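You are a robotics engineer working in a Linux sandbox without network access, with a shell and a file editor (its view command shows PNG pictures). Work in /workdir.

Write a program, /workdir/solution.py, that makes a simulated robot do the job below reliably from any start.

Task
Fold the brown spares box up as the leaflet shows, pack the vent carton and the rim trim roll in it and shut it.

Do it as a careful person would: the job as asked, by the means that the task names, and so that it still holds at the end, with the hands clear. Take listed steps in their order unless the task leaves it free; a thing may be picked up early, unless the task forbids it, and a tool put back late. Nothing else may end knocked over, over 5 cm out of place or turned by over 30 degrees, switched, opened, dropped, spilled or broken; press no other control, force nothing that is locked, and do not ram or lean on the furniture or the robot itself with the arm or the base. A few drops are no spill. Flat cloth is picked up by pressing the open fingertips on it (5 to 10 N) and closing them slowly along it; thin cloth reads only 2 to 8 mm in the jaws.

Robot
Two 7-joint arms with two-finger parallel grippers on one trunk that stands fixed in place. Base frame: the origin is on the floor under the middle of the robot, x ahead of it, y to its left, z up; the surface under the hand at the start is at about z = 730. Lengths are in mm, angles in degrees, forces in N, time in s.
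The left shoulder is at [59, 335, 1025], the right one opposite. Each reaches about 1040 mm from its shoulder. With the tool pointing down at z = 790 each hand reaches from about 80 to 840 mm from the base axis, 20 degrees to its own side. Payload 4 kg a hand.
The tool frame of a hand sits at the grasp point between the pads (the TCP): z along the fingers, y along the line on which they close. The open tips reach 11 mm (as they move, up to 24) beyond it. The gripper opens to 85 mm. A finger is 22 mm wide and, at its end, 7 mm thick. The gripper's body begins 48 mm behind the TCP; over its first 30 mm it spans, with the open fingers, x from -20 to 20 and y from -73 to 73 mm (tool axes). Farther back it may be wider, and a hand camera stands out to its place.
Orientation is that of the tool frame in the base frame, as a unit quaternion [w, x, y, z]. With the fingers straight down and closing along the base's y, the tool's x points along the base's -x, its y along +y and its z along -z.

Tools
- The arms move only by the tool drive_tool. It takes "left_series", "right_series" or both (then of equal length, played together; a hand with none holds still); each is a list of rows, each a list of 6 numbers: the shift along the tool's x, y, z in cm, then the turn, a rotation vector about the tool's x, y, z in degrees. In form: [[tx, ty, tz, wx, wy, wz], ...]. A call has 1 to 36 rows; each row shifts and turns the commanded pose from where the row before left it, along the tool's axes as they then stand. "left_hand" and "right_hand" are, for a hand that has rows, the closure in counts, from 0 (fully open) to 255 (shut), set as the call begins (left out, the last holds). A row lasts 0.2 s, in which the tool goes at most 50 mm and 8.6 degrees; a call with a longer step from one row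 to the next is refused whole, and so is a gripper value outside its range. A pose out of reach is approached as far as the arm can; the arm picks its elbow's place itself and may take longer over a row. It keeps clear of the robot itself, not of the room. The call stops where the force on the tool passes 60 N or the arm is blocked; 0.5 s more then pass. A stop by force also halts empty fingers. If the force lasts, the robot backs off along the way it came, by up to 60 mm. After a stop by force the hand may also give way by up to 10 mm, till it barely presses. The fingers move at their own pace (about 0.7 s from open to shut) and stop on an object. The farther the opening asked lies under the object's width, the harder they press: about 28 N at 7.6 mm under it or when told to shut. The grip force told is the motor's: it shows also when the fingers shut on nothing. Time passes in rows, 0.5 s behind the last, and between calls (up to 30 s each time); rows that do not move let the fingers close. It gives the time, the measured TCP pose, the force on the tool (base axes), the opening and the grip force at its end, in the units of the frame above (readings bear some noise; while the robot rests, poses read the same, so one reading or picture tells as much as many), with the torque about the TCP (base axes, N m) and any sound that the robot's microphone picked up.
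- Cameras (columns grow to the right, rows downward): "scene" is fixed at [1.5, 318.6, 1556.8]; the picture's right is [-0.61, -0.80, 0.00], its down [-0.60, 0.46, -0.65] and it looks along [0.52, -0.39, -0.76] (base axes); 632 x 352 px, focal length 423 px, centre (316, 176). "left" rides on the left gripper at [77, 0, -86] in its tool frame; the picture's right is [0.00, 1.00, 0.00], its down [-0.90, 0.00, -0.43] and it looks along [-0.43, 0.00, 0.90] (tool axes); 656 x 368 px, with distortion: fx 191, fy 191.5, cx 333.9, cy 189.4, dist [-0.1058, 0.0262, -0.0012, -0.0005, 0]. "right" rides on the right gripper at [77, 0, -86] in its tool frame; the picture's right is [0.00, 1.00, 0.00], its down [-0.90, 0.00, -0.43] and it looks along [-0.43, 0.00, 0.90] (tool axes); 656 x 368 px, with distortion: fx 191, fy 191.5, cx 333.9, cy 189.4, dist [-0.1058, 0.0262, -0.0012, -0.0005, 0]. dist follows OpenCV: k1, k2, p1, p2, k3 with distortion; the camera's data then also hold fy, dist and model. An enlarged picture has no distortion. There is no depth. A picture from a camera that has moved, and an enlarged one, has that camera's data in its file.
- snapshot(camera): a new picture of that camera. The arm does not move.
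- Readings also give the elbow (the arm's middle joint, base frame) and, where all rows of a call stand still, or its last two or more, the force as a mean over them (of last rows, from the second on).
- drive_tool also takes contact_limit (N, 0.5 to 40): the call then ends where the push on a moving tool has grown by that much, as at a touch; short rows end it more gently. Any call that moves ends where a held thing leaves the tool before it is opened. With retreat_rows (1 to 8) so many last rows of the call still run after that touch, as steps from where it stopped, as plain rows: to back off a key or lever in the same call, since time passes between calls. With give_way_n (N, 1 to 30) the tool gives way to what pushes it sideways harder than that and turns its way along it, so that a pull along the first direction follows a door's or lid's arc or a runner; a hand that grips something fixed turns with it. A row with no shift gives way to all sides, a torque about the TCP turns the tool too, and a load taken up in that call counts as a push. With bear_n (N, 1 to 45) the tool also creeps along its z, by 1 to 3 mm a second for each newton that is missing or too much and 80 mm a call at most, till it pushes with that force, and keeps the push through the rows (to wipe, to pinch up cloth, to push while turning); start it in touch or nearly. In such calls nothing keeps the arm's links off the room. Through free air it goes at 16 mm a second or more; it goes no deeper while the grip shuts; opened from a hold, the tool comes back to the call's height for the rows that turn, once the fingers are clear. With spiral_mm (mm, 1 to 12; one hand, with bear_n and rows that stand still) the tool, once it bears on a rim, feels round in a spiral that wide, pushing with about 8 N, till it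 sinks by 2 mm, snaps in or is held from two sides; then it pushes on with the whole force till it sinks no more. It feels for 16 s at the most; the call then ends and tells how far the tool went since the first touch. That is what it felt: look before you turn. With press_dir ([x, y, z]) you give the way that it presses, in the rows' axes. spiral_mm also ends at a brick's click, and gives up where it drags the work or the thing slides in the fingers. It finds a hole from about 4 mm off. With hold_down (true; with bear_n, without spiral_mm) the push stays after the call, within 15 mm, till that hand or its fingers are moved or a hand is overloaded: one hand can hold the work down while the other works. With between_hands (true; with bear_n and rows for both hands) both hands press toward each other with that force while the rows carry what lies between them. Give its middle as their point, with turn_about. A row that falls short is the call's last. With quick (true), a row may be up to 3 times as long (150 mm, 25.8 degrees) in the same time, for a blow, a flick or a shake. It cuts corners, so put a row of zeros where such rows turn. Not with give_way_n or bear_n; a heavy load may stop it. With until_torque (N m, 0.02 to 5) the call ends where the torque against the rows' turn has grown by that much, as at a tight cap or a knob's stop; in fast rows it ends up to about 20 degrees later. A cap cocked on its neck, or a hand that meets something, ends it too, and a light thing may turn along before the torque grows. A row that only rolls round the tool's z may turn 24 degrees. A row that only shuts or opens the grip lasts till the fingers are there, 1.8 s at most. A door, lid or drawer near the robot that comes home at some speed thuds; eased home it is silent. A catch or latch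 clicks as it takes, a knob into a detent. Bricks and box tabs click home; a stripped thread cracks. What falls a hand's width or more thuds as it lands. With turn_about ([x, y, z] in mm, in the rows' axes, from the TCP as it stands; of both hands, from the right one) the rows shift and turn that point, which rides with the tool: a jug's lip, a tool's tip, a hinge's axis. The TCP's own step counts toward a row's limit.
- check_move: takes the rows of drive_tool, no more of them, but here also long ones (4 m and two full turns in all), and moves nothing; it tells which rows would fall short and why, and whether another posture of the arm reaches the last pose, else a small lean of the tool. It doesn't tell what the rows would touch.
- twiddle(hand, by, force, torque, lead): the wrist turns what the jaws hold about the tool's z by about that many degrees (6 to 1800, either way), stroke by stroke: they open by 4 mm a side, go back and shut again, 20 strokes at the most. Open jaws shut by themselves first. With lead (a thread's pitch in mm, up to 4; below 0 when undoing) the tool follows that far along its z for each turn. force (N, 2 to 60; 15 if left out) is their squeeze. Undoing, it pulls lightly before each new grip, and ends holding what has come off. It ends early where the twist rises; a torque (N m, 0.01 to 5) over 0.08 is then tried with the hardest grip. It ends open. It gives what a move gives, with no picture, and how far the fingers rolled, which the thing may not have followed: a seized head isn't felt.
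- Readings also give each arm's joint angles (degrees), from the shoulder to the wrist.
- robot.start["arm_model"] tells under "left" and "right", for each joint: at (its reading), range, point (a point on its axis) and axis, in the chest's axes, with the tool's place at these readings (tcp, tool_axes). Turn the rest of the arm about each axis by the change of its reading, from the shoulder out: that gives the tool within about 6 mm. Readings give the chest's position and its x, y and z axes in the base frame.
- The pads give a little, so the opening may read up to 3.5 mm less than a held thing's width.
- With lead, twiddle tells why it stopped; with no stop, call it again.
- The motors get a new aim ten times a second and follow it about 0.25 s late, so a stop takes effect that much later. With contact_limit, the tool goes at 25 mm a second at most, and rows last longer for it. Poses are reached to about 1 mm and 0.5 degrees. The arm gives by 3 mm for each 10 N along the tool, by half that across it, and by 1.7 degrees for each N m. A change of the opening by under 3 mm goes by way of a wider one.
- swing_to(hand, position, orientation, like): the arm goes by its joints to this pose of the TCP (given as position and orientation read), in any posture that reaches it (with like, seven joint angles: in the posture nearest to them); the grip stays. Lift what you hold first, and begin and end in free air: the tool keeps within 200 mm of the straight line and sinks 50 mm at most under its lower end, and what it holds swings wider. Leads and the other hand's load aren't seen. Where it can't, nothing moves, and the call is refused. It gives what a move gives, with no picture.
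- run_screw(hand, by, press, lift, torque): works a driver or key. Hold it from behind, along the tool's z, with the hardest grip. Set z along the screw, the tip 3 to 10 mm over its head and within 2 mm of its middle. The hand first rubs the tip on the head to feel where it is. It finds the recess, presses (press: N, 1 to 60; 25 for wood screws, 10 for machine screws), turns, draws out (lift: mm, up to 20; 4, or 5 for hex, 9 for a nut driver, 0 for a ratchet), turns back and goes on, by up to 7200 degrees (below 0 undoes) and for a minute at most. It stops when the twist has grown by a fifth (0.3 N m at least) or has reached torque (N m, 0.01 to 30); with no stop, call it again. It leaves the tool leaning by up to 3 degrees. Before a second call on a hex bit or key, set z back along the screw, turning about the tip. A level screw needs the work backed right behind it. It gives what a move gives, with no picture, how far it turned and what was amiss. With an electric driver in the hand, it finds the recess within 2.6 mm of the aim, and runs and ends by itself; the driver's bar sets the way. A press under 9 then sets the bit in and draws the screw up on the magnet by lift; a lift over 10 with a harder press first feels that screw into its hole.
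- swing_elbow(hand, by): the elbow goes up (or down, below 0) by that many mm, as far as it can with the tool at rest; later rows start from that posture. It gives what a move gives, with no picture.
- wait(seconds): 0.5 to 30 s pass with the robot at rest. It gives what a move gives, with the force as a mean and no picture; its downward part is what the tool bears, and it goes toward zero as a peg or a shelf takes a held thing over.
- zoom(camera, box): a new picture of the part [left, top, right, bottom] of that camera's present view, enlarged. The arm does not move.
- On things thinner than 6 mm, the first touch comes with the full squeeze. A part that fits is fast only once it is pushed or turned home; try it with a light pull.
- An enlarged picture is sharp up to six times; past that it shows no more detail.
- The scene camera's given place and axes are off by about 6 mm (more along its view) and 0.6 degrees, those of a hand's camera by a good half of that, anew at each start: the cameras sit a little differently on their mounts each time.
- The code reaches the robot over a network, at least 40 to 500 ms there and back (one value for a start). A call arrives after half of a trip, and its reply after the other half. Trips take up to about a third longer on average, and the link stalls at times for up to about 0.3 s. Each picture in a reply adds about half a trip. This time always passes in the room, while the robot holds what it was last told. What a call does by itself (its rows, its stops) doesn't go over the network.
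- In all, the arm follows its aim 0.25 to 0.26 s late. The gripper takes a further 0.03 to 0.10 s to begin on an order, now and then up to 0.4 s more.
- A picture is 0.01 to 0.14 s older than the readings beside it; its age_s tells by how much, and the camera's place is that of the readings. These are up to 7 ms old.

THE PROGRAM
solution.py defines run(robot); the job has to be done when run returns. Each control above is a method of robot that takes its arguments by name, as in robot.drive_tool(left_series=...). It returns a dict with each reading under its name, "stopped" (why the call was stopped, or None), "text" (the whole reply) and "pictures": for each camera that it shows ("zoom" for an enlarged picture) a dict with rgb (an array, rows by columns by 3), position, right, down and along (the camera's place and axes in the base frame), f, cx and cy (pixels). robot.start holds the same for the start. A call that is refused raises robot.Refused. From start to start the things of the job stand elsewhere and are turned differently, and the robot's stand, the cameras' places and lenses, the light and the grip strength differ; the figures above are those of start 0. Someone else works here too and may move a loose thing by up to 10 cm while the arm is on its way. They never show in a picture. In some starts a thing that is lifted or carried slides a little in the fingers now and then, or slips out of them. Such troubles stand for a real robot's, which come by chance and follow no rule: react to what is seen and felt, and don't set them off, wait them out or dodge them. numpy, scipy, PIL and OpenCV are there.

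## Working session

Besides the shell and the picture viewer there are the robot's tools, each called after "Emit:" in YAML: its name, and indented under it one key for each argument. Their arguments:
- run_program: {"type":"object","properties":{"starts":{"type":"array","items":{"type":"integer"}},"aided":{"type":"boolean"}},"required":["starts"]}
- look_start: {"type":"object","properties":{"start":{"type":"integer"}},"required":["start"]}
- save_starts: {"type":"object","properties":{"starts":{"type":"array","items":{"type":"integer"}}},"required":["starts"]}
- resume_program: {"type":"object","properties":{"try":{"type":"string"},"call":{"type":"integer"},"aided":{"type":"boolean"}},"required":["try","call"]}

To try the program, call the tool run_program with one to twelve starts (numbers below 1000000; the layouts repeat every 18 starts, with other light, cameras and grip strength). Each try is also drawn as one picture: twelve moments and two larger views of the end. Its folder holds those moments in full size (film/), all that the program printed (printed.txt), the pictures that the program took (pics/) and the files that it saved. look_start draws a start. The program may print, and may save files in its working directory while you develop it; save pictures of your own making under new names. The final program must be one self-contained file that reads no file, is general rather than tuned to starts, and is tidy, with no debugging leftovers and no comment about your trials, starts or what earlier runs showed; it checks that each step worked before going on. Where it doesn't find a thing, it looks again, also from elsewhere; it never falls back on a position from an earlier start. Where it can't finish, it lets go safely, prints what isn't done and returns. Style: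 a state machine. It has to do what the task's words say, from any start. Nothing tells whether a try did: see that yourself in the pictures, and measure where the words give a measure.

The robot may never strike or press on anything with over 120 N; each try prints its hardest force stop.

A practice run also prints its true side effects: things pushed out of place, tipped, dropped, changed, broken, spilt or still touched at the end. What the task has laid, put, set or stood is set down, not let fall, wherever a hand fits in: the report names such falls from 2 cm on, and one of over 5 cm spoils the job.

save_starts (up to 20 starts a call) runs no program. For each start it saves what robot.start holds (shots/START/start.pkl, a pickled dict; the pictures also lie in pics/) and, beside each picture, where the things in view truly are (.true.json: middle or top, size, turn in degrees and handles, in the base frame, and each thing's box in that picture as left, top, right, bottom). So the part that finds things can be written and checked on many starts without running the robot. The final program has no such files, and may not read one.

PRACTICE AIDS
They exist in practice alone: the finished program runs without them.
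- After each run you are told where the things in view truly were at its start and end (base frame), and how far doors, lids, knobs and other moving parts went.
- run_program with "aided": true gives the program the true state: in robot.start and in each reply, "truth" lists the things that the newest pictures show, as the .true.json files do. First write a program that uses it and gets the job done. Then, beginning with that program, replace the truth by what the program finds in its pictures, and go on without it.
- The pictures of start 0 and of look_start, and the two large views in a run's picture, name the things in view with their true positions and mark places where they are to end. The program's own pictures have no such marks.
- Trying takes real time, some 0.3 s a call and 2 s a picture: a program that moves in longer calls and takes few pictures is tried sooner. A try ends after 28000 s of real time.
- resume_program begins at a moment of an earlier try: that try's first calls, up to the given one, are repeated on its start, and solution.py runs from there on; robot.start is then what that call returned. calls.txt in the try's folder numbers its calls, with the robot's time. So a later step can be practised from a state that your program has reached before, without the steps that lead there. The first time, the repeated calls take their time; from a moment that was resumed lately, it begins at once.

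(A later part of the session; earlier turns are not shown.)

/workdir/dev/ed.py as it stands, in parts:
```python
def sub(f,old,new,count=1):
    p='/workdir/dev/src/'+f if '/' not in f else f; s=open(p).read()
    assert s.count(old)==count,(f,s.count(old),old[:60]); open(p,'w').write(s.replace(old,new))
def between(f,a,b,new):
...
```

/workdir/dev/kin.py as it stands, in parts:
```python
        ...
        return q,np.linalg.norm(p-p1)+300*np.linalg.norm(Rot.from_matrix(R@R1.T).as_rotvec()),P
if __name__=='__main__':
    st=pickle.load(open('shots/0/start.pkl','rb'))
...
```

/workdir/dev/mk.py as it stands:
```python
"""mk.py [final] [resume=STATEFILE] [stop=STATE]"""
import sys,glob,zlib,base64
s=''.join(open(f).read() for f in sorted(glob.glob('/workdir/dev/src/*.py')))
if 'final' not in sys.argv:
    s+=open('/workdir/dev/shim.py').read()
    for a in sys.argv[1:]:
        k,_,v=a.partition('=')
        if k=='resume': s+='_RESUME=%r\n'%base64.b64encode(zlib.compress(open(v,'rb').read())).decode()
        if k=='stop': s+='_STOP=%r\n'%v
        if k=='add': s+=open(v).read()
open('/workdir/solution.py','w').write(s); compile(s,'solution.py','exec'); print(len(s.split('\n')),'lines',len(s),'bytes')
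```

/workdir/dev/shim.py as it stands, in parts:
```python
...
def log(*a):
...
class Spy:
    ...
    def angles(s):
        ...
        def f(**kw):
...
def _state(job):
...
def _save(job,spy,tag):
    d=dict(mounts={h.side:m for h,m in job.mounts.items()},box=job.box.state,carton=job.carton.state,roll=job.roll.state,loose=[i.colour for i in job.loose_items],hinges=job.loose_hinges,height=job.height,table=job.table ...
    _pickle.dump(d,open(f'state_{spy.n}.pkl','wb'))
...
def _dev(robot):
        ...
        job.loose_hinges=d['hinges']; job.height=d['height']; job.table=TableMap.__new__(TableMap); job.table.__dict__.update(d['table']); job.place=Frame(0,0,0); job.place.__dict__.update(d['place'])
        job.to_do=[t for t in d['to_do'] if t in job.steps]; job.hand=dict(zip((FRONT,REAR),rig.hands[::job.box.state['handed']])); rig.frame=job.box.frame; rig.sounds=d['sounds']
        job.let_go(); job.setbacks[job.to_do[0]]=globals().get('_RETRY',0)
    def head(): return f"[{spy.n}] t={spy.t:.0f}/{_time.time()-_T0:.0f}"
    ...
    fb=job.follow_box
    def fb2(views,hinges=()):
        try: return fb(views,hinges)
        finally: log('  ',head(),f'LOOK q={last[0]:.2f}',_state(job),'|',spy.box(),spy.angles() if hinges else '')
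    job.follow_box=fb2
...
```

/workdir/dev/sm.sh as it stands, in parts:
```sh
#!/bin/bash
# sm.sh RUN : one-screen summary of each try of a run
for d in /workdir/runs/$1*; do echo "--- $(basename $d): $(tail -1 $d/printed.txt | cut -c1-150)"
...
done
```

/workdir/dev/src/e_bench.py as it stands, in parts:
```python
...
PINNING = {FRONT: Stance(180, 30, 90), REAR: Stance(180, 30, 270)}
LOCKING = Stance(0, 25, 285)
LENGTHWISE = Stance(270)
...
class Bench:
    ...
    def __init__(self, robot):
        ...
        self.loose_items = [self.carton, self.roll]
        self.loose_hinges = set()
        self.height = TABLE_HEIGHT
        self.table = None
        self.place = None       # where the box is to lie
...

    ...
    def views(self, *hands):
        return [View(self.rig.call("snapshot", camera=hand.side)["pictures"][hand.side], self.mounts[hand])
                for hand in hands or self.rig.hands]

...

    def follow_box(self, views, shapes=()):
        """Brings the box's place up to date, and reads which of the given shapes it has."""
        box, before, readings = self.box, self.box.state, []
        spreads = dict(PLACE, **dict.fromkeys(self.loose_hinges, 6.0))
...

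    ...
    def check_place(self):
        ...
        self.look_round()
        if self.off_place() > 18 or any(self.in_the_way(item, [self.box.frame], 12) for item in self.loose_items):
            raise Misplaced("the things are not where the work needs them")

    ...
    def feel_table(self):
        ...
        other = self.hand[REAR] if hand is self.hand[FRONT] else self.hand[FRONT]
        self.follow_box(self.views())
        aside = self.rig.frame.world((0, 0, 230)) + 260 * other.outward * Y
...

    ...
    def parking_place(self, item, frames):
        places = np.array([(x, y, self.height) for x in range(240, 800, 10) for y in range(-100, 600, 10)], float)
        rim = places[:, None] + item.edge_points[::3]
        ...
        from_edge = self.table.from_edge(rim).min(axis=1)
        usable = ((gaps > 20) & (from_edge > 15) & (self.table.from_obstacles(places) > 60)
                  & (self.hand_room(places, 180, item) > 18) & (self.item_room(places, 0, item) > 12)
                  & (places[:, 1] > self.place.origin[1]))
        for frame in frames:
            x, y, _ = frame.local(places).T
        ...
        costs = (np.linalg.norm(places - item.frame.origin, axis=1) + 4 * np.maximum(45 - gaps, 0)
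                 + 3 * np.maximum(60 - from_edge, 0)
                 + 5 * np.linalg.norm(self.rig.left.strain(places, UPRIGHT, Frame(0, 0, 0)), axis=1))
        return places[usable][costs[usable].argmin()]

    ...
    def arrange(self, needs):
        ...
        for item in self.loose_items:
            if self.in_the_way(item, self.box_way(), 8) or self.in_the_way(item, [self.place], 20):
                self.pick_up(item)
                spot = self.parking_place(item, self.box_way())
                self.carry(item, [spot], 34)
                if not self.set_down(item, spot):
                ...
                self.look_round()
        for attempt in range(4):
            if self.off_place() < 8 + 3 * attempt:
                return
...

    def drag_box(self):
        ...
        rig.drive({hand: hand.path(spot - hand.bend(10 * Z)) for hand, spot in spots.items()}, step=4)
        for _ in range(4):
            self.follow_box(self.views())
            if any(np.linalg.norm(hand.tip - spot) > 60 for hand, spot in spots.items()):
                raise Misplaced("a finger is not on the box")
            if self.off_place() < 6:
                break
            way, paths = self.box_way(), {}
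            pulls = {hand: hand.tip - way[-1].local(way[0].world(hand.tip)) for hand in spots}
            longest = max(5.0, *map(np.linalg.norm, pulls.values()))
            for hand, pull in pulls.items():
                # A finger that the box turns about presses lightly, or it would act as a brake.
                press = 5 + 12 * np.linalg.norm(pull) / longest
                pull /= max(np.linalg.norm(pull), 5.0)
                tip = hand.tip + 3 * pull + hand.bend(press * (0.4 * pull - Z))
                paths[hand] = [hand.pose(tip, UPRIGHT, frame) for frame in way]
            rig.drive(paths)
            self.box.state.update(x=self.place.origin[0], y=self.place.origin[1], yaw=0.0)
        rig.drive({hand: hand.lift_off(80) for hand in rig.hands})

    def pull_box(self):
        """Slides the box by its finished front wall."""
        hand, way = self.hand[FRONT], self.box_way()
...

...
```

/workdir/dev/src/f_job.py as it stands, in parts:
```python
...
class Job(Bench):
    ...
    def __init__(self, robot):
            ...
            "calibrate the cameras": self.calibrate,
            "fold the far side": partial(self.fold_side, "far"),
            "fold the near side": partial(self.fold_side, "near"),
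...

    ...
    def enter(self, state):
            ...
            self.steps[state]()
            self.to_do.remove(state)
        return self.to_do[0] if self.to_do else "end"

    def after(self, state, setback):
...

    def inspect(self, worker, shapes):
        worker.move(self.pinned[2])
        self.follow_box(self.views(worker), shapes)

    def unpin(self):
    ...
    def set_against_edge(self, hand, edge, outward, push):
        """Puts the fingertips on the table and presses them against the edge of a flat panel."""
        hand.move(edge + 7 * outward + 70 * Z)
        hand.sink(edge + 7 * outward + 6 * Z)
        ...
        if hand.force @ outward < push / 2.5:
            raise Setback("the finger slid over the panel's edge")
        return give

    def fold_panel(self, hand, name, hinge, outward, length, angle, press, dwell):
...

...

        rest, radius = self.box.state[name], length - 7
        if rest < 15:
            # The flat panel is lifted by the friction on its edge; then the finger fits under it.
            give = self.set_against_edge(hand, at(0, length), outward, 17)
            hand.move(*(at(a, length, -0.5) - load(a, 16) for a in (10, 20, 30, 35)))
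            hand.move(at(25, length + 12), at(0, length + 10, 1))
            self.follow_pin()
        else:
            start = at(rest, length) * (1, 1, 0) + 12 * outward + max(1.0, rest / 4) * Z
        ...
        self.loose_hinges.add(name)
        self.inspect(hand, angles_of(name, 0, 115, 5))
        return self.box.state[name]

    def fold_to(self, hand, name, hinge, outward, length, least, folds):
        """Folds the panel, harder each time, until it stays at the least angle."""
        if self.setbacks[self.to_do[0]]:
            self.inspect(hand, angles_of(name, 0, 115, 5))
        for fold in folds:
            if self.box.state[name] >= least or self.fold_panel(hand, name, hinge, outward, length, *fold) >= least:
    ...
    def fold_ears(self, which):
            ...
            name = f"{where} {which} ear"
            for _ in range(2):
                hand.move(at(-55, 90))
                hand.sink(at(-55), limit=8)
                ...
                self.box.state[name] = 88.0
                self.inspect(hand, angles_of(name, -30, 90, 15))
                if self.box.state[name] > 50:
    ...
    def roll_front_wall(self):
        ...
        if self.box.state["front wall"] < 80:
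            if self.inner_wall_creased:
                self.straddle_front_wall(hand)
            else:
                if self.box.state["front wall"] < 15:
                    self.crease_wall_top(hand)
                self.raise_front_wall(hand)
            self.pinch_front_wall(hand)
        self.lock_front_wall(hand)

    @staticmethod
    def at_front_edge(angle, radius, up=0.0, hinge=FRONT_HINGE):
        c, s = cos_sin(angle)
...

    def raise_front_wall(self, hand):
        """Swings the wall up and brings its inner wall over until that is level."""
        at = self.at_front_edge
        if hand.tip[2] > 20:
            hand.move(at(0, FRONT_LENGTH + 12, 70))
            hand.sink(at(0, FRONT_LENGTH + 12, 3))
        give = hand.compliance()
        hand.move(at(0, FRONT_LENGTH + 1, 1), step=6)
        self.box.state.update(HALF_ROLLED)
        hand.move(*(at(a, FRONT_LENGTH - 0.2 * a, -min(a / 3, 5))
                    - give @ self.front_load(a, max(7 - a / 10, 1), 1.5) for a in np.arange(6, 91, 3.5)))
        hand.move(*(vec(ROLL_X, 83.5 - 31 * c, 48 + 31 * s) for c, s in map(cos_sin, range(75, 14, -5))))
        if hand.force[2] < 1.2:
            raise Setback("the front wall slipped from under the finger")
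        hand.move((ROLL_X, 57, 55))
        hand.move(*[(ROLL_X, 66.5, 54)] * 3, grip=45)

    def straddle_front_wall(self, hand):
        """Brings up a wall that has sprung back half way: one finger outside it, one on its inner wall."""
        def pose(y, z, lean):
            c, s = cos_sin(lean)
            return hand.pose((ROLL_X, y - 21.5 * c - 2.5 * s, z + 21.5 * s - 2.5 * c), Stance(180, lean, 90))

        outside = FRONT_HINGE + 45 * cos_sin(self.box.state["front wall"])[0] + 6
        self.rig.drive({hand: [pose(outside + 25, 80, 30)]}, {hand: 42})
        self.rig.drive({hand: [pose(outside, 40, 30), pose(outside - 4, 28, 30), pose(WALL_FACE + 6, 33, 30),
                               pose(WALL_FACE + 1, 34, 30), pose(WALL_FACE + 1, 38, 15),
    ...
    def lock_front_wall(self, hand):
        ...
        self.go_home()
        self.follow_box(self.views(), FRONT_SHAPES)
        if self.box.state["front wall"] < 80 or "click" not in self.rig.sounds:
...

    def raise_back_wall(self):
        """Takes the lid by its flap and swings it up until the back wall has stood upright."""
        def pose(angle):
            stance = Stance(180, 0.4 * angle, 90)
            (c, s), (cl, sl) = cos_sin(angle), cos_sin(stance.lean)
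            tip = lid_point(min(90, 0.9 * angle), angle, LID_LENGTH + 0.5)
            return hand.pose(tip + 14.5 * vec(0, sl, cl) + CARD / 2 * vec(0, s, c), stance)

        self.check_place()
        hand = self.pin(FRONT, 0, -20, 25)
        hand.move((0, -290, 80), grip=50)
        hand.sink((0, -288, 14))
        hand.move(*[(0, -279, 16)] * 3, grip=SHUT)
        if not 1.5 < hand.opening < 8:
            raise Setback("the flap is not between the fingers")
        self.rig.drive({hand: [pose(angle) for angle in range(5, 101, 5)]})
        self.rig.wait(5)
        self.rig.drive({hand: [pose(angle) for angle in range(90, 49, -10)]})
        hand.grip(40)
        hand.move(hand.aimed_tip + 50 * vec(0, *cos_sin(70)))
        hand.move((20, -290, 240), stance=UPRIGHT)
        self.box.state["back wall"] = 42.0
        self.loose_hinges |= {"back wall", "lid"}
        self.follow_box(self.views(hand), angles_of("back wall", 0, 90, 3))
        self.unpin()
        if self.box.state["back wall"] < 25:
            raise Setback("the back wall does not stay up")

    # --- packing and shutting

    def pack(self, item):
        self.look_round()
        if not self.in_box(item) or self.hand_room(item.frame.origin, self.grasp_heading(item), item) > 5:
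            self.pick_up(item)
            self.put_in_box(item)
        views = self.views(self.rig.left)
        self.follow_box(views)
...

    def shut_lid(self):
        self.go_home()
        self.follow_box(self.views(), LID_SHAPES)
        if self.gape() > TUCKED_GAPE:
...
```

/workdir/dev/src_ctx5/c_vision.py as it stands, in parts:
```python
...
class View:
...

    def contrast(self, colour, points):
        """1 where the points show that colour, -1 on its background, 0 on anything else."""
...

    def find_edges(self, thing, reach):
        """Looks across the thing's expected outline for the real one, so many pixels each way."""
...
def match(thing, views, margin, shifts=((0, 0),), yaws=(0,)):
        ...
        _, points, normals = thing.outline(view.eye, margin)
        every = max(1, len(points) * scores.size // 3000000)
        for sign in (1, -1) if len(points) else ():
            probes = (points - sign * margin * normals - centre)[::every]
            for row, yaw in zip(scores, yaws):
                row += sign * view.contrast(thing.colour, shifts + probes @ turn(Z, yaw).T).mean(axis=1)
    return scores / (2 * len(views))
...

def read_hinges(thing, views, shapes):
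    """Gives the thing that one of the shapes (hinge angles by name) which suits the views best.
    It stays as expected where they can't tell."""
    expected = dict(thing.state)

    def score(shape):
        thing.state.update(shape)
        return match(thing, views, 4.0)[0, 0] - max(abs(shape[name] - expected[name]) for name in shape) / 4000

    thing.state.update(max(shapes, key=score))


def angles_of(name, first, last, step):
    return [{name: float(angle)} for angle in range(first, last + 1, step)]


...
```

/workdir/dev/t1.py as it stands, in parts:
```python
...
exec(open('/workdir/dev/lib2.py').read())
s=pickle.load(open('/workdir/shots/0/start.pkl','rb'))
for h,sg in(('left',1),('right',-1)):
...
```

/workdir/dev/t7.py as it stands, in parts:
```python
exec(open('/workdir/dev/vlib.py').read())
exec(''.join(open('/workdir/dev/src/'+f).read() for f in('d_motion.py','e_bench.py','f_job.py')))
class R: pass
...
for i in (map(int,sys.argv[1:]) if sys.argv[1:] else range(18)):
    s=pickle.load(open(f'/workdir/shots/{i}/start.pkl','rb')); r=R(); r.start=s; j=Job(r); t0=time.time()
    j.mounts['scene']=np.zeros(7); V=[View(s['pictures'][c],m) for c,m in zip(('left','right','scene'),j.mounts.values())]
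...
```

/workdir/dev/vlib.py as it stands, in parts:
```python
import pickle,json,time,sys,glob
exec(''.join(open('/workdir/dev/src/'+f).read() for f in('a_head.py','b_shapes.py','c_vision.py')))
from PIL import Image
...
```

```bash
cd /workdir; cat > /tmp/e3.py <<'EOF'
exec(open('/workdir/dev/ed.py').read())
# --- vision
between('c_vision.py','def read_hinges(','def angles_of(','''def read_hinges(thing, views, shapes):
    """Gives the thing that one of the shapes (hinge angles by name) which suits the views best,
    by its outline and by its area. It stays as expected where they can't tell."""
    expected = {name: thing.state[name] for name in shapes[0]}
    area = max(1, sum(view.silhouette(thing).sum() for view in views))

    def score(shape):
        thing.state.update(shape)
        cover = sum(view.likeness(thing.colour)[view.silhouette(thing)].sum() for view in views) / area
        return match(thing, views, 4.0)[0, 0] + cover - max(abs(shape[name] - expected[name]) for name in shape) / 2000

    thing.state.update(max([expected, *shapes], key=score))


''')
between('c_vision.py','    def contrast(self','    def find_edges','''    def likeness(self, colour):
        """1 where the picture shows that colour, -1 on its background, 0 on anything else."""
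        return self.masks[colour] * 1.0 - self.background(colour)

    def silhouette(self, thing):
        mask = np.zeros(self.green.shape, np.uint8)
        pixels = np.round(self.project(thing.edges()[0])).astype(np.int32)
        for index in range(len(thing.slabs)):
            own = pixels[(thing.owners == index) & (pixels[:, 0] > -9000)]
            if len(own) > 2:
                cv2.fillConvexPoly(mask, cv2.convexHull(own), 1)
        return mask > 0

''')
sub('c_vision.py','''                row += sign * view.contrast(thing.colour, shifts + probes @ turn(Z, yaw).T).mean(axis=1)''',
'''                row += sign * view.sample(likeness, view.project(shifts + probes @ turn(Z, yaw).T)).mean(axis=1)''')
sub('c_vision.py','''        every = max(1, len(points) * scores.size // 3000000)
''','''        likeness = view.likeness(thing.colour)
        every = max(1, len(points) * scores.size // 3000000)
''')
# --- bench
sub('e_bench.py','''        self.loose_hinges = set()
''','''        self.loose_hinges = set()
        self.shapes = []        # those that the box may have while a fold is unfinished
''')
sub('e_bench.py','''    def follow_box(self, views, shapes=()):
        """Brings the box's place up to date, and reads which of the given shapes it has."""
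        box, before, readings = self.box, self.box.state, []''','''    def follow_box(self, views):
        """Brings the box's place up to date, and reads which of its possible shapes it has."""
        box, before, shapes, readings = self.box, self.box.state, self.shapes, []''')
between('e_bench.py','        usable = ((gaps > 20)','        for frame in frames:','''        hand_room = self.hand_room(places, 180, item)
        usable = ((gaps > 20) & (from_edge > 3) & (self.table.from_obstacles(places) > 45) & (hand_room > 10)
                  & (self.item_room(places, 0, item) > 8) & (places[:, 1] > self.place.origin[1]))
''')
sub('e_bench.py','''                 + 3 * np.maximum(60 - from_edge, 0)
''','''                 + 5 * np.maximum(45 - from_edge, 0) + 10 * np.maximum(20 - hand_room, 0)
''')
sub('e_bench.py','range(240, 800, 10) for y in range(-100, 600, 10)','range(220, 840, 10) for y in range(-100, 600, 10)')
sub('e_bench.py','''self.in_the_way(item, [self.place], 20):
                self.pick_up(item)
                spot = self.parking_place(item, self.box_way())
''','''self.in_the_way(item, [self.place], 18):
                spot = self.parking_place(item, self.box_way())
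                self.pick_up(item)
''')
sub('e_bench.py','[self.box.frame], 12)','[self.box.frame], 14)')
sub('e_bench.py','''        for attempt in range(4):
            if self.off_place() < 8 + 3 * attempt:''','''        for attempt in range(6):
            if self.off_place() < 8 + 2 * attempt:''')
between('e_bench.py','''        for _ in range(4):
            self.follow_box(self.views())
            if any(''','    def pull_box','''        for _ in range(4):
            try:
                self.follow_box(self.views())
            except Setback:
                break
            if self.off_place() < 6 or any(np.linalg.norm(hand.tip - spot) > 50 for hand, spot in spots.items()):
                break
            way, paths = self.box_way()[:18], {}
            pulls = {hand: hand.tip - way[-1].local(way[0].world(hand.tip)) for hand in spots}
            longest = max(5.0, *map(np.linalg.norm, pulls.values()))
            for hand, pull in pulls.items():
                # A finger that the box turns about presses lightly, or it would act as a brake.
                press = 5 + 10 * np.linalg.norm(pull) / longest
                pull /= max(np.linalg.norm(pull), 5.0)
                tip = hand.tip + 3 * pull + hand.bend(press * (0.4 * pull - Z))
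                paths[hand] = [hand.pose(tip, UPRIGHT, frame) for frame in way]
            rig.drive(paths)
            self.box.state.update(x=way[-1].origin[0], y=way[-1].origin[1], yaw=way[-1].yaw)
        rig.drive({hand: hand.lift_off(80) for hand in rig.hands})

''')
# --- job
sub('f_job.py','''            self.to_do.remove(state)
''','''            self.to_do.remove(state)
            self.shapes = []
''')
sub('f_job.py','''    def inspect(self, worker, shapes):
        worker.move(self.pinned[2])
        self.follow_box(self.views(worker), shapes)
''','''    def inspect(self, worker):
        worker.move(self.pinned[2])
        self.follow_box(self.views(worker))
''')
sub('f_job.py','''        """Puts the fingertips on the table and presses them against the edge of a flat panel."""''',
'''        """Puts the fingertips on the table and presses them against the edge of a flat panel.
        Tells how the arm gives there, and how far from where it was expected the edge was met."""''')
sub('f_job.py','''            raise Setback("the finger slid over the panel's edge")
        return give
''','''            raise Setback("the finger slid over the panel's edge")
        return give, outward * np.clip((hand.tip - edge) @ outward + 0.7, -4, 4)
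''')
sub('f_job.py','''        rest, radius = self.box.state[name], length - 7
''','''        rest, radius = self.box.state[name], length - 7
        self.shapes = angles_of(name, 0, 115, 5)
''')
sub('f_job.py','''            give = self.set_against_edge(hand, at(0, length), outward, 17)
            hand.move(*(at(a, length, -0.5) - load(a, 16) for a in (10, 20, 30, 35)))
            hand.move(at(25, length + 12), at(0, length + 10, 1))
            self.follow_pin()
''','''            give, miss = self.set_against_edge(hand, at(0, length), outward, 17)
            hand.move(*(at(a, length, -0.5) + miss - load(a, 16) for a in (10, 20, 30, 35)))
            hand.move(at(25, length + 12), *(at(0, length + 10, up) for up in (8, 4, 1)))
            self.follow_pin()
''')
sub('f_job.py','''        self.inspect(hand, angles_of(name, 0, 115, 5))
        return''','''        self.inspect(hand)
        return''')
sub('f_job.py','''        if self.setbacks[self.to_do[0]]:
            self.inspect(hand, angles_of(name, 0, 115, 5))
''','')
sub('f_job.py','''            for _ in range(2):
                hand.move(at(-55, 90))''','''            self.shapes = angles_of(name, -30, 90, 15)
            for _ in range(2):
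                hand.move(at(-55, 90))''')
sub('f_job.py','self.inspect(hand, angles_of(name, -30, 90, 15))','self.inspect(hand)')
sub('f_job.py','''        if self.setbacks[self.to_do[0]]:
            self.inspect(hand, FRONT_SHAPES)
''','''        self.shapes = FRONT_SHAPES
''')
between('f_job.py','            if self.inner_wall_creased:','            self.pinch_front_wall(hand)','''            if self.inner_wall_creased:
                self.straddle_front_wall(hand)
            else:
                self.raise_front_wall(hand)
''')
between('f_job.py','    @staticmethod\n    def at_front_edge','        hand.move(*(vec(ROLL_X, 83.5','''    def raise_front_wall(self, hand):
        """Swings the wall up and brings its inner wall over until that is level."""
        def at(angle, radius, up=0.0, hinge=FRONT_HINGE):
            c, s = cos_sin(angle)
            return vec(ROLL_X, hinge + radius * c + PADS, radius * s + up)

        def load(angle, radial, across):
            c, s = cos_sin(angle)
            return give @ vec(0, radial * c + across * s, radial * s - across * c)

        if self.box.state["front wall"] < 15:
            # The flat inner wall is lifted by the friction on its edge; then it stays off the table.
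            give, miss = self.set_against_edge(hand, at(0, FRONT_LENGTH), Y, 14)
            hand.move(*(at(a, 47, -0.5, 129) + miss - load(a, 15, 2) for a in range(10, 51, 10)))
            hand.move(at(35, 62, 0, 129), *(at(0, FRONT_LENGTH + 14, up) for up in (12, 6, 3)))
            self.follow_pin()
        else:
            hand.move(at(0, FRONT_LENGTH + 12, 70))
            hand.sink(at(0, FRONT_LENGTH + 12, 3))
            give, miss = hand.compliance(), 0 * Y
        miss = np.minimum(miss, 0)
        hand.move(at(0, FRONT_LENGTH + 1, 1) + miss, step=6)
        self.box.state.update(HALF_ROLLED)
        hand.move(*(at(a, FRONT_LENGTH - 0.2 * a, -min(a / 3, 5)) + miss * (1 - a / 90)
                    - load(a, max(7 - a / 10, 1), 1.5) for a in np.arange(6, 91, 3.5)))
''')
sub('f_job.py','self.follow_box(self.views(), FRONT_SHAPES)','self.follow_box(self.views())')
sub('f_job.py','self.follow_box(self.views(), LID_SHAPES)','self.follow_box(self.views())',3)
sub('f_job.py','''    def shut_lid(self):
''','''    def shut_lid(self):
        self.shapes = LID_SHAPES
''')
between('f_job.py','    def raise_back_wall','    # --- packing','''    def raise_back_wall(self):
        self.check_place()
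        hand = self.pin(FRONT, 0, -45, 25, stance=REACHING_IN)
        self.shapes = angles_of("back wall", 0, 60, 3)
        if self.box.state["back wall"] < 30:
            self.swing_lid_up(hand)
            self.box.state["back wall"] = 42.0
            self.loose_hinges |= {"back wall", "lid"}
            self.follow_box(self.views(hand))
        self.unpin()
        if self.box.state["back wall"] < 30:
            raise Setback("the back wall does not stay up")

    def swing_lid_up(self, hand):
        """Takes the lid by its flap and swings it up until the back wall has stood upright."""
        def pose(angle):
            stance = Stance(180, 0.35 * angle, 90)
            (c, s), (cl, sl) = cos_sin(angle), cos_sin(stance.lean)
            tip = lid_point(min(90, 0.9 * angle), angle, LID_LENGTH + 0.5)
            return hand.pose(tip + 14.5 * vec(0, sl, cl) + CARD / 2 * vec(0, s, c), stance)

        rest = self.box.state["back wall"]
        corner = lid_point(rest, rest, LID_LENGTH)
        hand.move(corner + (0, -10, 80), grip=50)
        hand.sink(corner + (0, -8, 14))
        hand.move(*[corner + (0, 1, 16)] * 3, grip=SHUT)
        if not 1.5 < hand.opening < 8:
            raise Setback("the flap is not between the fingers")
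        self.rig.drive({hand: [pose(angle) for angle in range(5, 101, 5) if angle > rest]})
        self.rig.wait(5)
        self.rig.drive({hand: [pose(angle) for angle in range(90, 49, -10)]})
        hand.grip(40)
        hand.move(hand.aimed_tip + 50 * vec(0, *cos_sin(70)))
        hand.move((20, -290, 240), stance=UPRIGHT)

''')
sub('e_bench.py','''LOCKING = Stance''','''REACHING_IN = Stance(180, 42, 90)
LOCKING = Stance''')
sub('/workdir/dev/shim.py','''    def fb2(views,hinges=()):
        try: return fb(views,hinges)
        finally: log('  ',head(),f'LOOK q={last[0]:.2f}',_state(job),'|',spy.box(),spy.angles() if hinges else '')''','''    def fb2(views):
        try: return fb(views)
        finally: log('  ',head(),f'LOOK q={last[0]:.2f}',_state(job),'|',spy.box(),spy.angles() if job.shapes else '')''')
sub('/workdir/dev/shim.py',"sounds=job.rig.sounds)","sounds=job.rig.sounds,shapes=job.shapes,creased=job.inner_wall_creased)")
sub('/workdir/dev/shim.py',"rig.sounds=d['sounds']","rig.sounds=d['sounds']; job.shapes=d.get('shapes',[]); job.inner_wall_creased=d.get('creased',False)")
EOF
python3 /tmp/e3.py; cat > dev/t10.py <<'EOF'
# replay a look: t10.py RUN STATE_N SHAPES CALLS...
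exec(open('/workdir/dev/vlib.py').read())
exec(''.join(open('/workdir/dev/src/'+f).read() for f in('d_motion.py','e_bench.py','f_job.py')))
class R: pass
def replay(run,n,shapes,calls,**upd):
    d=pickle.load(open(f'/workdir/runs/{run}/state_{n}.pkl','rb'))
    r=R(); r.start=pickle.load(open('/workdir/shots/0/start.pkl','rb')); j=Job(r)
    j.box.state=dict(d['box'],**upd); j.loose_hinges=d['hinges']; j.shapes=shapes
    V=[]
    for c in calls:
        p=glob.glob(f'/workdir/runs/{run}/pics/{c:03d}_*.png')[0]; V.append(View(loadpic(p),d['mounts'][p[:-4].split('_')[-1]]))
    t=time.time()
    try: j.follow_box(V)
    except Setback as e: print(e)
    print(run,calls,{k:round(j.box.state[k]) for k in shapes[0]},j.box.frame.origin[:2],f'{time.time()-t:.1f}s')
    return j,V
EOF
ls runs/052_start20/pics | tail -12 | tr '\n' ' '; grep -n snapshot runs/052_start20/calls.txt | awk -F: '{print $2}' | awk '{print $1}' | tr '\n' ' ' | cut -c1-700; ls runs/052_start20/pics/*.png | wc -l; ls runs/052_start20/*.pkl | xargs -n1 basename | tr '\n' ' '
```

```text
505_left.json 505_left.png 506_right.json 506_right.png 514_left.json 514_left.png 515_right.json 515_right.png 521_left.json 521_left.png 522_right.json 522_right.png 4 5 9 10 15 17 18 20 21 23 24 30 31 39 40 43 45 58 59 63 64 66 67 69 70 72 73 78 79 82 83 87 99 104 105 109 120 125 126 130 136 142 147 148 152 158 164 169 170 174 190 191 195 197 242 243 247 249 271 272 275 276 280 291 296 297 301 312 317 318 322 334 340 341 345 355 360 361 364 366 372 373 378 382 383 386 388 394 395 400 404 405 410 411 419 420 425 426 434 435 440 441 449 450 455 456 464 465 470 471 
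113
state_100.pkl state_121.pkl state_143.pkl state_15.pkl state_165.pkl state_186.pkl state_238.pkl state_27.pkl state_272.pkl state_292.pkl state_313.pkl state_335.pkl state_356.pkl state_378.pkl state_400.pkl state_415.pkl state_430.pkl state_445.pkl state_460.pkl state_5.pkl state_79.pkl 
```

```bash
cd /workdir; cat > dev/t11.py <<'EOF'
exec(open('/workdir/dev/t10.py').read().replace("p=glob.glob(f'/workdir/runs/{run}/pics/{c:03d}_*.png')[0]","p=pic(run,c)"))
import re
def pic(run,c):
    snaps=[int(l.split()[0]) for l in open(f'/workdir/runs/{run}/calls.txt') if 'snapshot' in l]
    return sorted(glob.glob(f'/workdir/runs/{run}/pics/*.png'))[3+snaps.index(c)]
if __name__=='__main__':
    replay('052_start20',400,LID_SHAPES,[404,405]); replay('052_start20',400,LID_SHAPES,[410,411],**LID_SHAPES[0])
    replay('052_start20',186,FRONT_SHAPES,[190,191]); replay('052_start20',186,FRONT_SHAPES,[195]); replay('052_start20',238,FRONT_SHAPES,[242,243]); replay('052_start20',238,FRONT_SHAPES,[247])
    for run in('052_start18','052_start24','052_start21'):
        L=open(f'/workdir/runs/{run}/log.txt').read().split('\n'); snaps=[int(l.split()[0]) for l in open(f'/workdir/runs/{run}/calls.txt') if 'snapshot' in l]
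        n=None
        for i,l in enumerate(L):
            m=re.match(r'== \[(\d+)\] \S+ ([a-z ]+) \|',l)
            if m: n,step=int(m[1]),m[2]; k=0
            m=re.match(r' +\[(\d+)\].*LOOK.*\| box \S+ \S+ \S+ \S+ \S+ (.+)',l)
            if m and step not in('arrange','recover'):
                c=int(m[1]); calls=[c-1,c] if c-1 in snaps else [c]; tr=dict(re.findall(r'(\w+)=(-?\d+)',m[2])); k+=1
                name=step.replace('fold the ','')
                if 'ears' in step: name=('far ' if k==1 else 'near ')+name[:-1]; sh=angles_of(name,-30,90,15); u={name:88.}
                elif 'lid' in step: sh=LID_SHAPES; u={} if k==1 else LID_SHAPES[4 if k==2 else 0]
                elif 'roll' in step: sh=FRONT_SHAPES; u=dict(ROLLED)
                elif 'raise' in step: sh=angles_of('back wall',0,60,3); u={'back wall':42.}
                else: sh=angles_of(name,0,115,5); u={name:{'side':78.,'wing':92.,'flap':54.}[name.split()[-1]]}
                if run=='052_start21' and 'raise' not in step: continue
                print({a:tr.get(a) for a in {'side':['NS','FS'],'ear':['NFE','FFE','NBE','FBE'],'wing':['NW','FWg'],'flap':['FL'],'lid':['BW','LID'],'wall':['FW','BW']}[name.split()[-1]]}.values().__repr__()[12:-1],end=' ')
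                replay(run,n,sh,calls,**u)
EOF
python3 dev/t11.py | sed 's/052_start//'
```

```text
20 [404, 405] {'back wall': 40, 'lid': 7, 'flap': 52} [ 427.33 -189.07] 0.3s
20 [410, 411] {'back wall': 42, 'lid': 5, 'flap': 50} [ 427.31 -189.68] 1.2s
20 [190, 191] {'front wall': 4, 'wall top': 3, 'inner wall': 1} [ 422.84 -191.32] 1.1s
20 [195] {'front wall': 5, 'wall top': 3, 'inner wall': 1} [ 422.57 -190.83] 0.6s
20 [242, 243] {'front wall': 51, 'wall top': 44, 'inner wall': 19} [ 423.09 -189.76] 0.3s
20 [247] {'front wall': 51, 'wall top': 47, 'inner wall': 19} [ 422.23 -189.44] 0.2s
[None, '88'] 18 [77] {'far side': 91} [ 467.19 -163.85] 0.2s
['86', '88'] 18 [98] {'near side': 87} [ 467.29 -164.48] 0.7s
['-11', '-17', '-11', '88'] 18 [114] {'far back ear': 88} [ 467.09 -164.88] 0.1s
['-11', '-17', '86', '88'] 18 [120] {'near back ear': 88} [ 466.76 -164.96] 0.1s
['-11', '86', '86', '88'] 18 [136] {'far front ear': 88} [ 467.13 -164.94] 0.1s
['90', '86', '86', '88'] 18 [142] {'near front ear': 88} [ 467.26 -165.01] 0.1s
['89', None] 18 [181, 182] {'front wall': 89, 'wall top': 86, 'inner wall': 94} [ 467.76 -157.16] 0.3s
[None, '99'] 18 [201] {'far wing': 100} [ 466.49 -156.57] 0.2s
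['100', '99'] 18 [223] {'near wing': 96} [ 469.69 -156.6 ] 0.2s
['53'] 18 [246] {'flap': 52} [ 468.96 -157.68] 0.2s
['89', '42'] 18 [267] {'back wall': 42} [ 469.21 -158.34] 0.2s
['41', None] 18 [316, 317] {'back wall': 42, 'lid': -1, 'flap': 54} [ 469.38 -158.72] 0.4s
['86', '85'] 18 [337, 338] {'back wall': 85, 'lid': 86, 'flap': 86} [ 469.45 -157.57] 0.4s
['87', '94'] 18 [343, 344] {'back wall': 86, 'lid': 93, 'flap': 87} [ 469.39 -157.72] 0.4s
['87', None] 24 [115] {'far side': 88} [ 438.17 -129.72] 0.2s
['87', '87'] 24 [137] {'near side': 88} [ 436.95 -129.77] 0.8s
['-13', '-13', '86', '-13'] 24 [153] {'far back ear': 90} [ 436.89 -129.77] 0.2s
['-13', '-13', '86', '87'] 24 [159] {'near back ear': 88} [ 436.81 -129.82] 0.1s
['90', '-13', '86', '87'] 24 [175] {'far front ear': 88} [ 437.18 -129.89] 0.1s
['90', '86', '85', '87'] 24 [181] {'near front ear': 76} [ 437.06 -130.19] 0.1s
[None, None] 24 [211] {'front wall': 6, 'wall top': 0, 'inner wall': 1} [ 436.73 -129.22] 0.2s
['89', None] 24 [241, 242] {'front wall': 86, 'wall top': 86, 'inner wall': 94} [ 434.52 -132.99] 0.3s
['98', '1'] 24 [261] {'far wing': 98} [ 433.97 -134.28] 0.2s
['98', '98'] 24 [282] {'near wing': 98} [ 434.9  -134.65] 0.2s
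['48'] 24 [304] {'flap': 49} [ 432.8  -131.68] 0.2s
['89', '42'] 24 [325] {'back wall': 43} [ 433.1  -130.23] 0.2s
['42', None] 24 [375, 376] {'back wall': 46, 'lid': -5, 'flap': 51} [ 432.88 -131.71] 0.4s
['41', None] 24 [402, 403] {'back wall': 45, 'lid': -5, 'flap': 51} [ 431.31 -107.77] 0.4s
['87', '87'] 24 [423, 424] {'back wall': 86, 'lid': 86, 'flap': 86} [ 431.58 -107.78] 0.3s
['87', '94'] 24 [429, 430] {'back wall': 86, 'lid': 94, 'flap': 87} [ 431.59 -107.75] 0.4s
```

```bash
cd /workdir; cat > dev/t12.py <<'EOF'
exec(open('/workdir/dev/vlib.py').read())
exec(''.join(open('/workdir/dev/src/'+f).read() for f in('d_motion.py','e_bench.py','f_job.py')))
import os
from multiprocessing import Pool
class R: pass
def one(i):
    s=pickle.load(open(f'/workdir/shots/{i}/start.pkl','rb')); r=R(); r.start=s; j=Job(r)
    j.mounts['scene']=np.zeros(7); V=[View(s['pictures'][c],m) for c,m in zip(('left','right','scene'),j.mounts.values())]
    j.views=lambda *a:V; j.rig.drive=lambda *a,**k:None
    for h in j.rig.hands: h.swing=lambda *a:None
    j.survey(0); rng=np.random.default_rng(i); out=[]; t=j.table
    for k in range(12):
        while True:
            if k==0: break
            j.box.state.update(x=rng.uniform(330,560),y=rng.uniform(-310,-10),yaw=rng.uniform(-36,36),handed=1 if rng.random()<.75 else -1)
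            E=j.box.edges()[0]
            if t.from_obstacles(E).min()<10 or t.from_edge(E).min()<-30: continue
            ok=True; tree=cKDTree(E[:,:2])
            for it in(j.carton,j.roll):
                for _ in range(50):
                    it.state.update(x=rng.uniform(260,620),y=rng.uniform(-50,300),yaw=rng.uniform(0,180)); P=it.edges()[0]; l=j.box.frame.local(it.frame.origin)
                    if t.from_edge(P).min()>10 and t.from_obstacles(P).min()>40 and 25<tree.query(P[:,:2])[0].min()<170 and not(abs(l[0])<140 and -320<l[1]<180): break
                else: ok=False
            if ok and np.linalg.norm(j.carton.frame.origin-j.roll.frame.origin)>100: break
        j.hand=dict(zip((FRONT,REAR),j.rig.hands[::j.box.state['handed']])); t0=time.time()
        try: j.place,parks=plan(j)
        except Setback as e: out.append((i,k,'FAIL',str(e),j.box.state['handed'])); continue
        sq=Frame(0,0,0,0,j.place.handed); st=max(np.linalg.norm(j.hand[e].strain(j.place.world(t_),s_,sq)) for e,t_,s_ in FOLDING.reaches)
        sweep=min(t.from_obstacles(f.world(j.box.frame.local(j.box.edges()[0]))).min() for f in j.box_way())
        ps=max([np.linalg.norm(j.rig.left.strain(p,UPRIGHT,Frame(0,0,0))) for p in parks]+[0])
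        out.append((i,k,'ok',round(st),round(sweep),len(parks),round(ps),j.place.handed,round(t.from_obstacles(j.place.world(FOLDING.room)).min()),round(time.time()-t0,1)))
    return out
def plan(j):
    if hasattr(j,'plan'):
        spots=j.plan(FOLDING); return j.place,list(spots.values())
    j.place=j.choose_place(FOLDING); parks=[]
    for it in(j.carton,j.roll):
        if j.in_the_way(it,j.box_way(),8) or j.in_the_way(it,[j.place],18):
            p=j.parking_place(it,j.box_way()); it.state.update(x=p[0],y=p[1],yaw=0); parks.append(p)
    return j.place,parks
O=sum(Pool(os.cpu_count()).map(one,range(18)),[]); K=[o for o in O if o[2]=='ok']
print('fails',[o[:2]+o[4:] for o in O if o[2]!='ok'],'of',len(O))
A=np.array([o[3:] for o in K],float)
for n,c in zip('strain sweep parks parkstrain handed room time'.split(),A.T): print(n,np.percentile(c,[0,3,10,50,90,97,100]))
print('real',[o[:1]+o[3:7] for o in K if o[1]==0])
print('sweep<5',[o for o in K if o[4]<5])
EOF
nproc; time python3 dev/t12.py
```

```text
2
fails [] of 216
strain [ 0.   0.   0.   7.  27.5 30.  44. ]
sweep [  6.   12.   17.   51.  100.  133.3 156. ]
parks [0. 0. 0. 0. 2. 2. 2.]
parkstrain [0. 0. 0. 0. 0. 0. 0.]
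handed [-1. -1. -1.  1.  1.  1.  1.]
room [  6.   11.   11.5  33.   95.  113.  133. ]
time [0.  0.1 0.1 0.1 0.4 0.4 0.5]
real [(0, 1, 14, 0, 0), (1, 0, 75, 0, 0), (2, 28, 56, 1, 0), (3, 27, 66, 1, 0), (4, 4, 82, 0, 0), (5, 30, 35, 2, 0), (6, 1, 52, 2, 0), (7, 0, 23, 0, 0), (8, 30, 43, 0, 0), (9, 0, 39, 0, 0), (10, 4, 17, 0, 0), (11, 0, 40, 0, 0), (12, 0, 67, 0, 0), (13, 16, 9, 0, 0), (14, 15, 16, 0, 0), (15, 6, 98, 0, 0), (16, 0, 50, 0, 0), (17, 8, 16, 2, 0)]
sweep<5 []
real	1m7.621s
user	2m1.:00s
sys	0m8.310s
```

```bash
cd /workdir; python3 dev/mk.py
```

```text
1694 lines 84999 bytes
```

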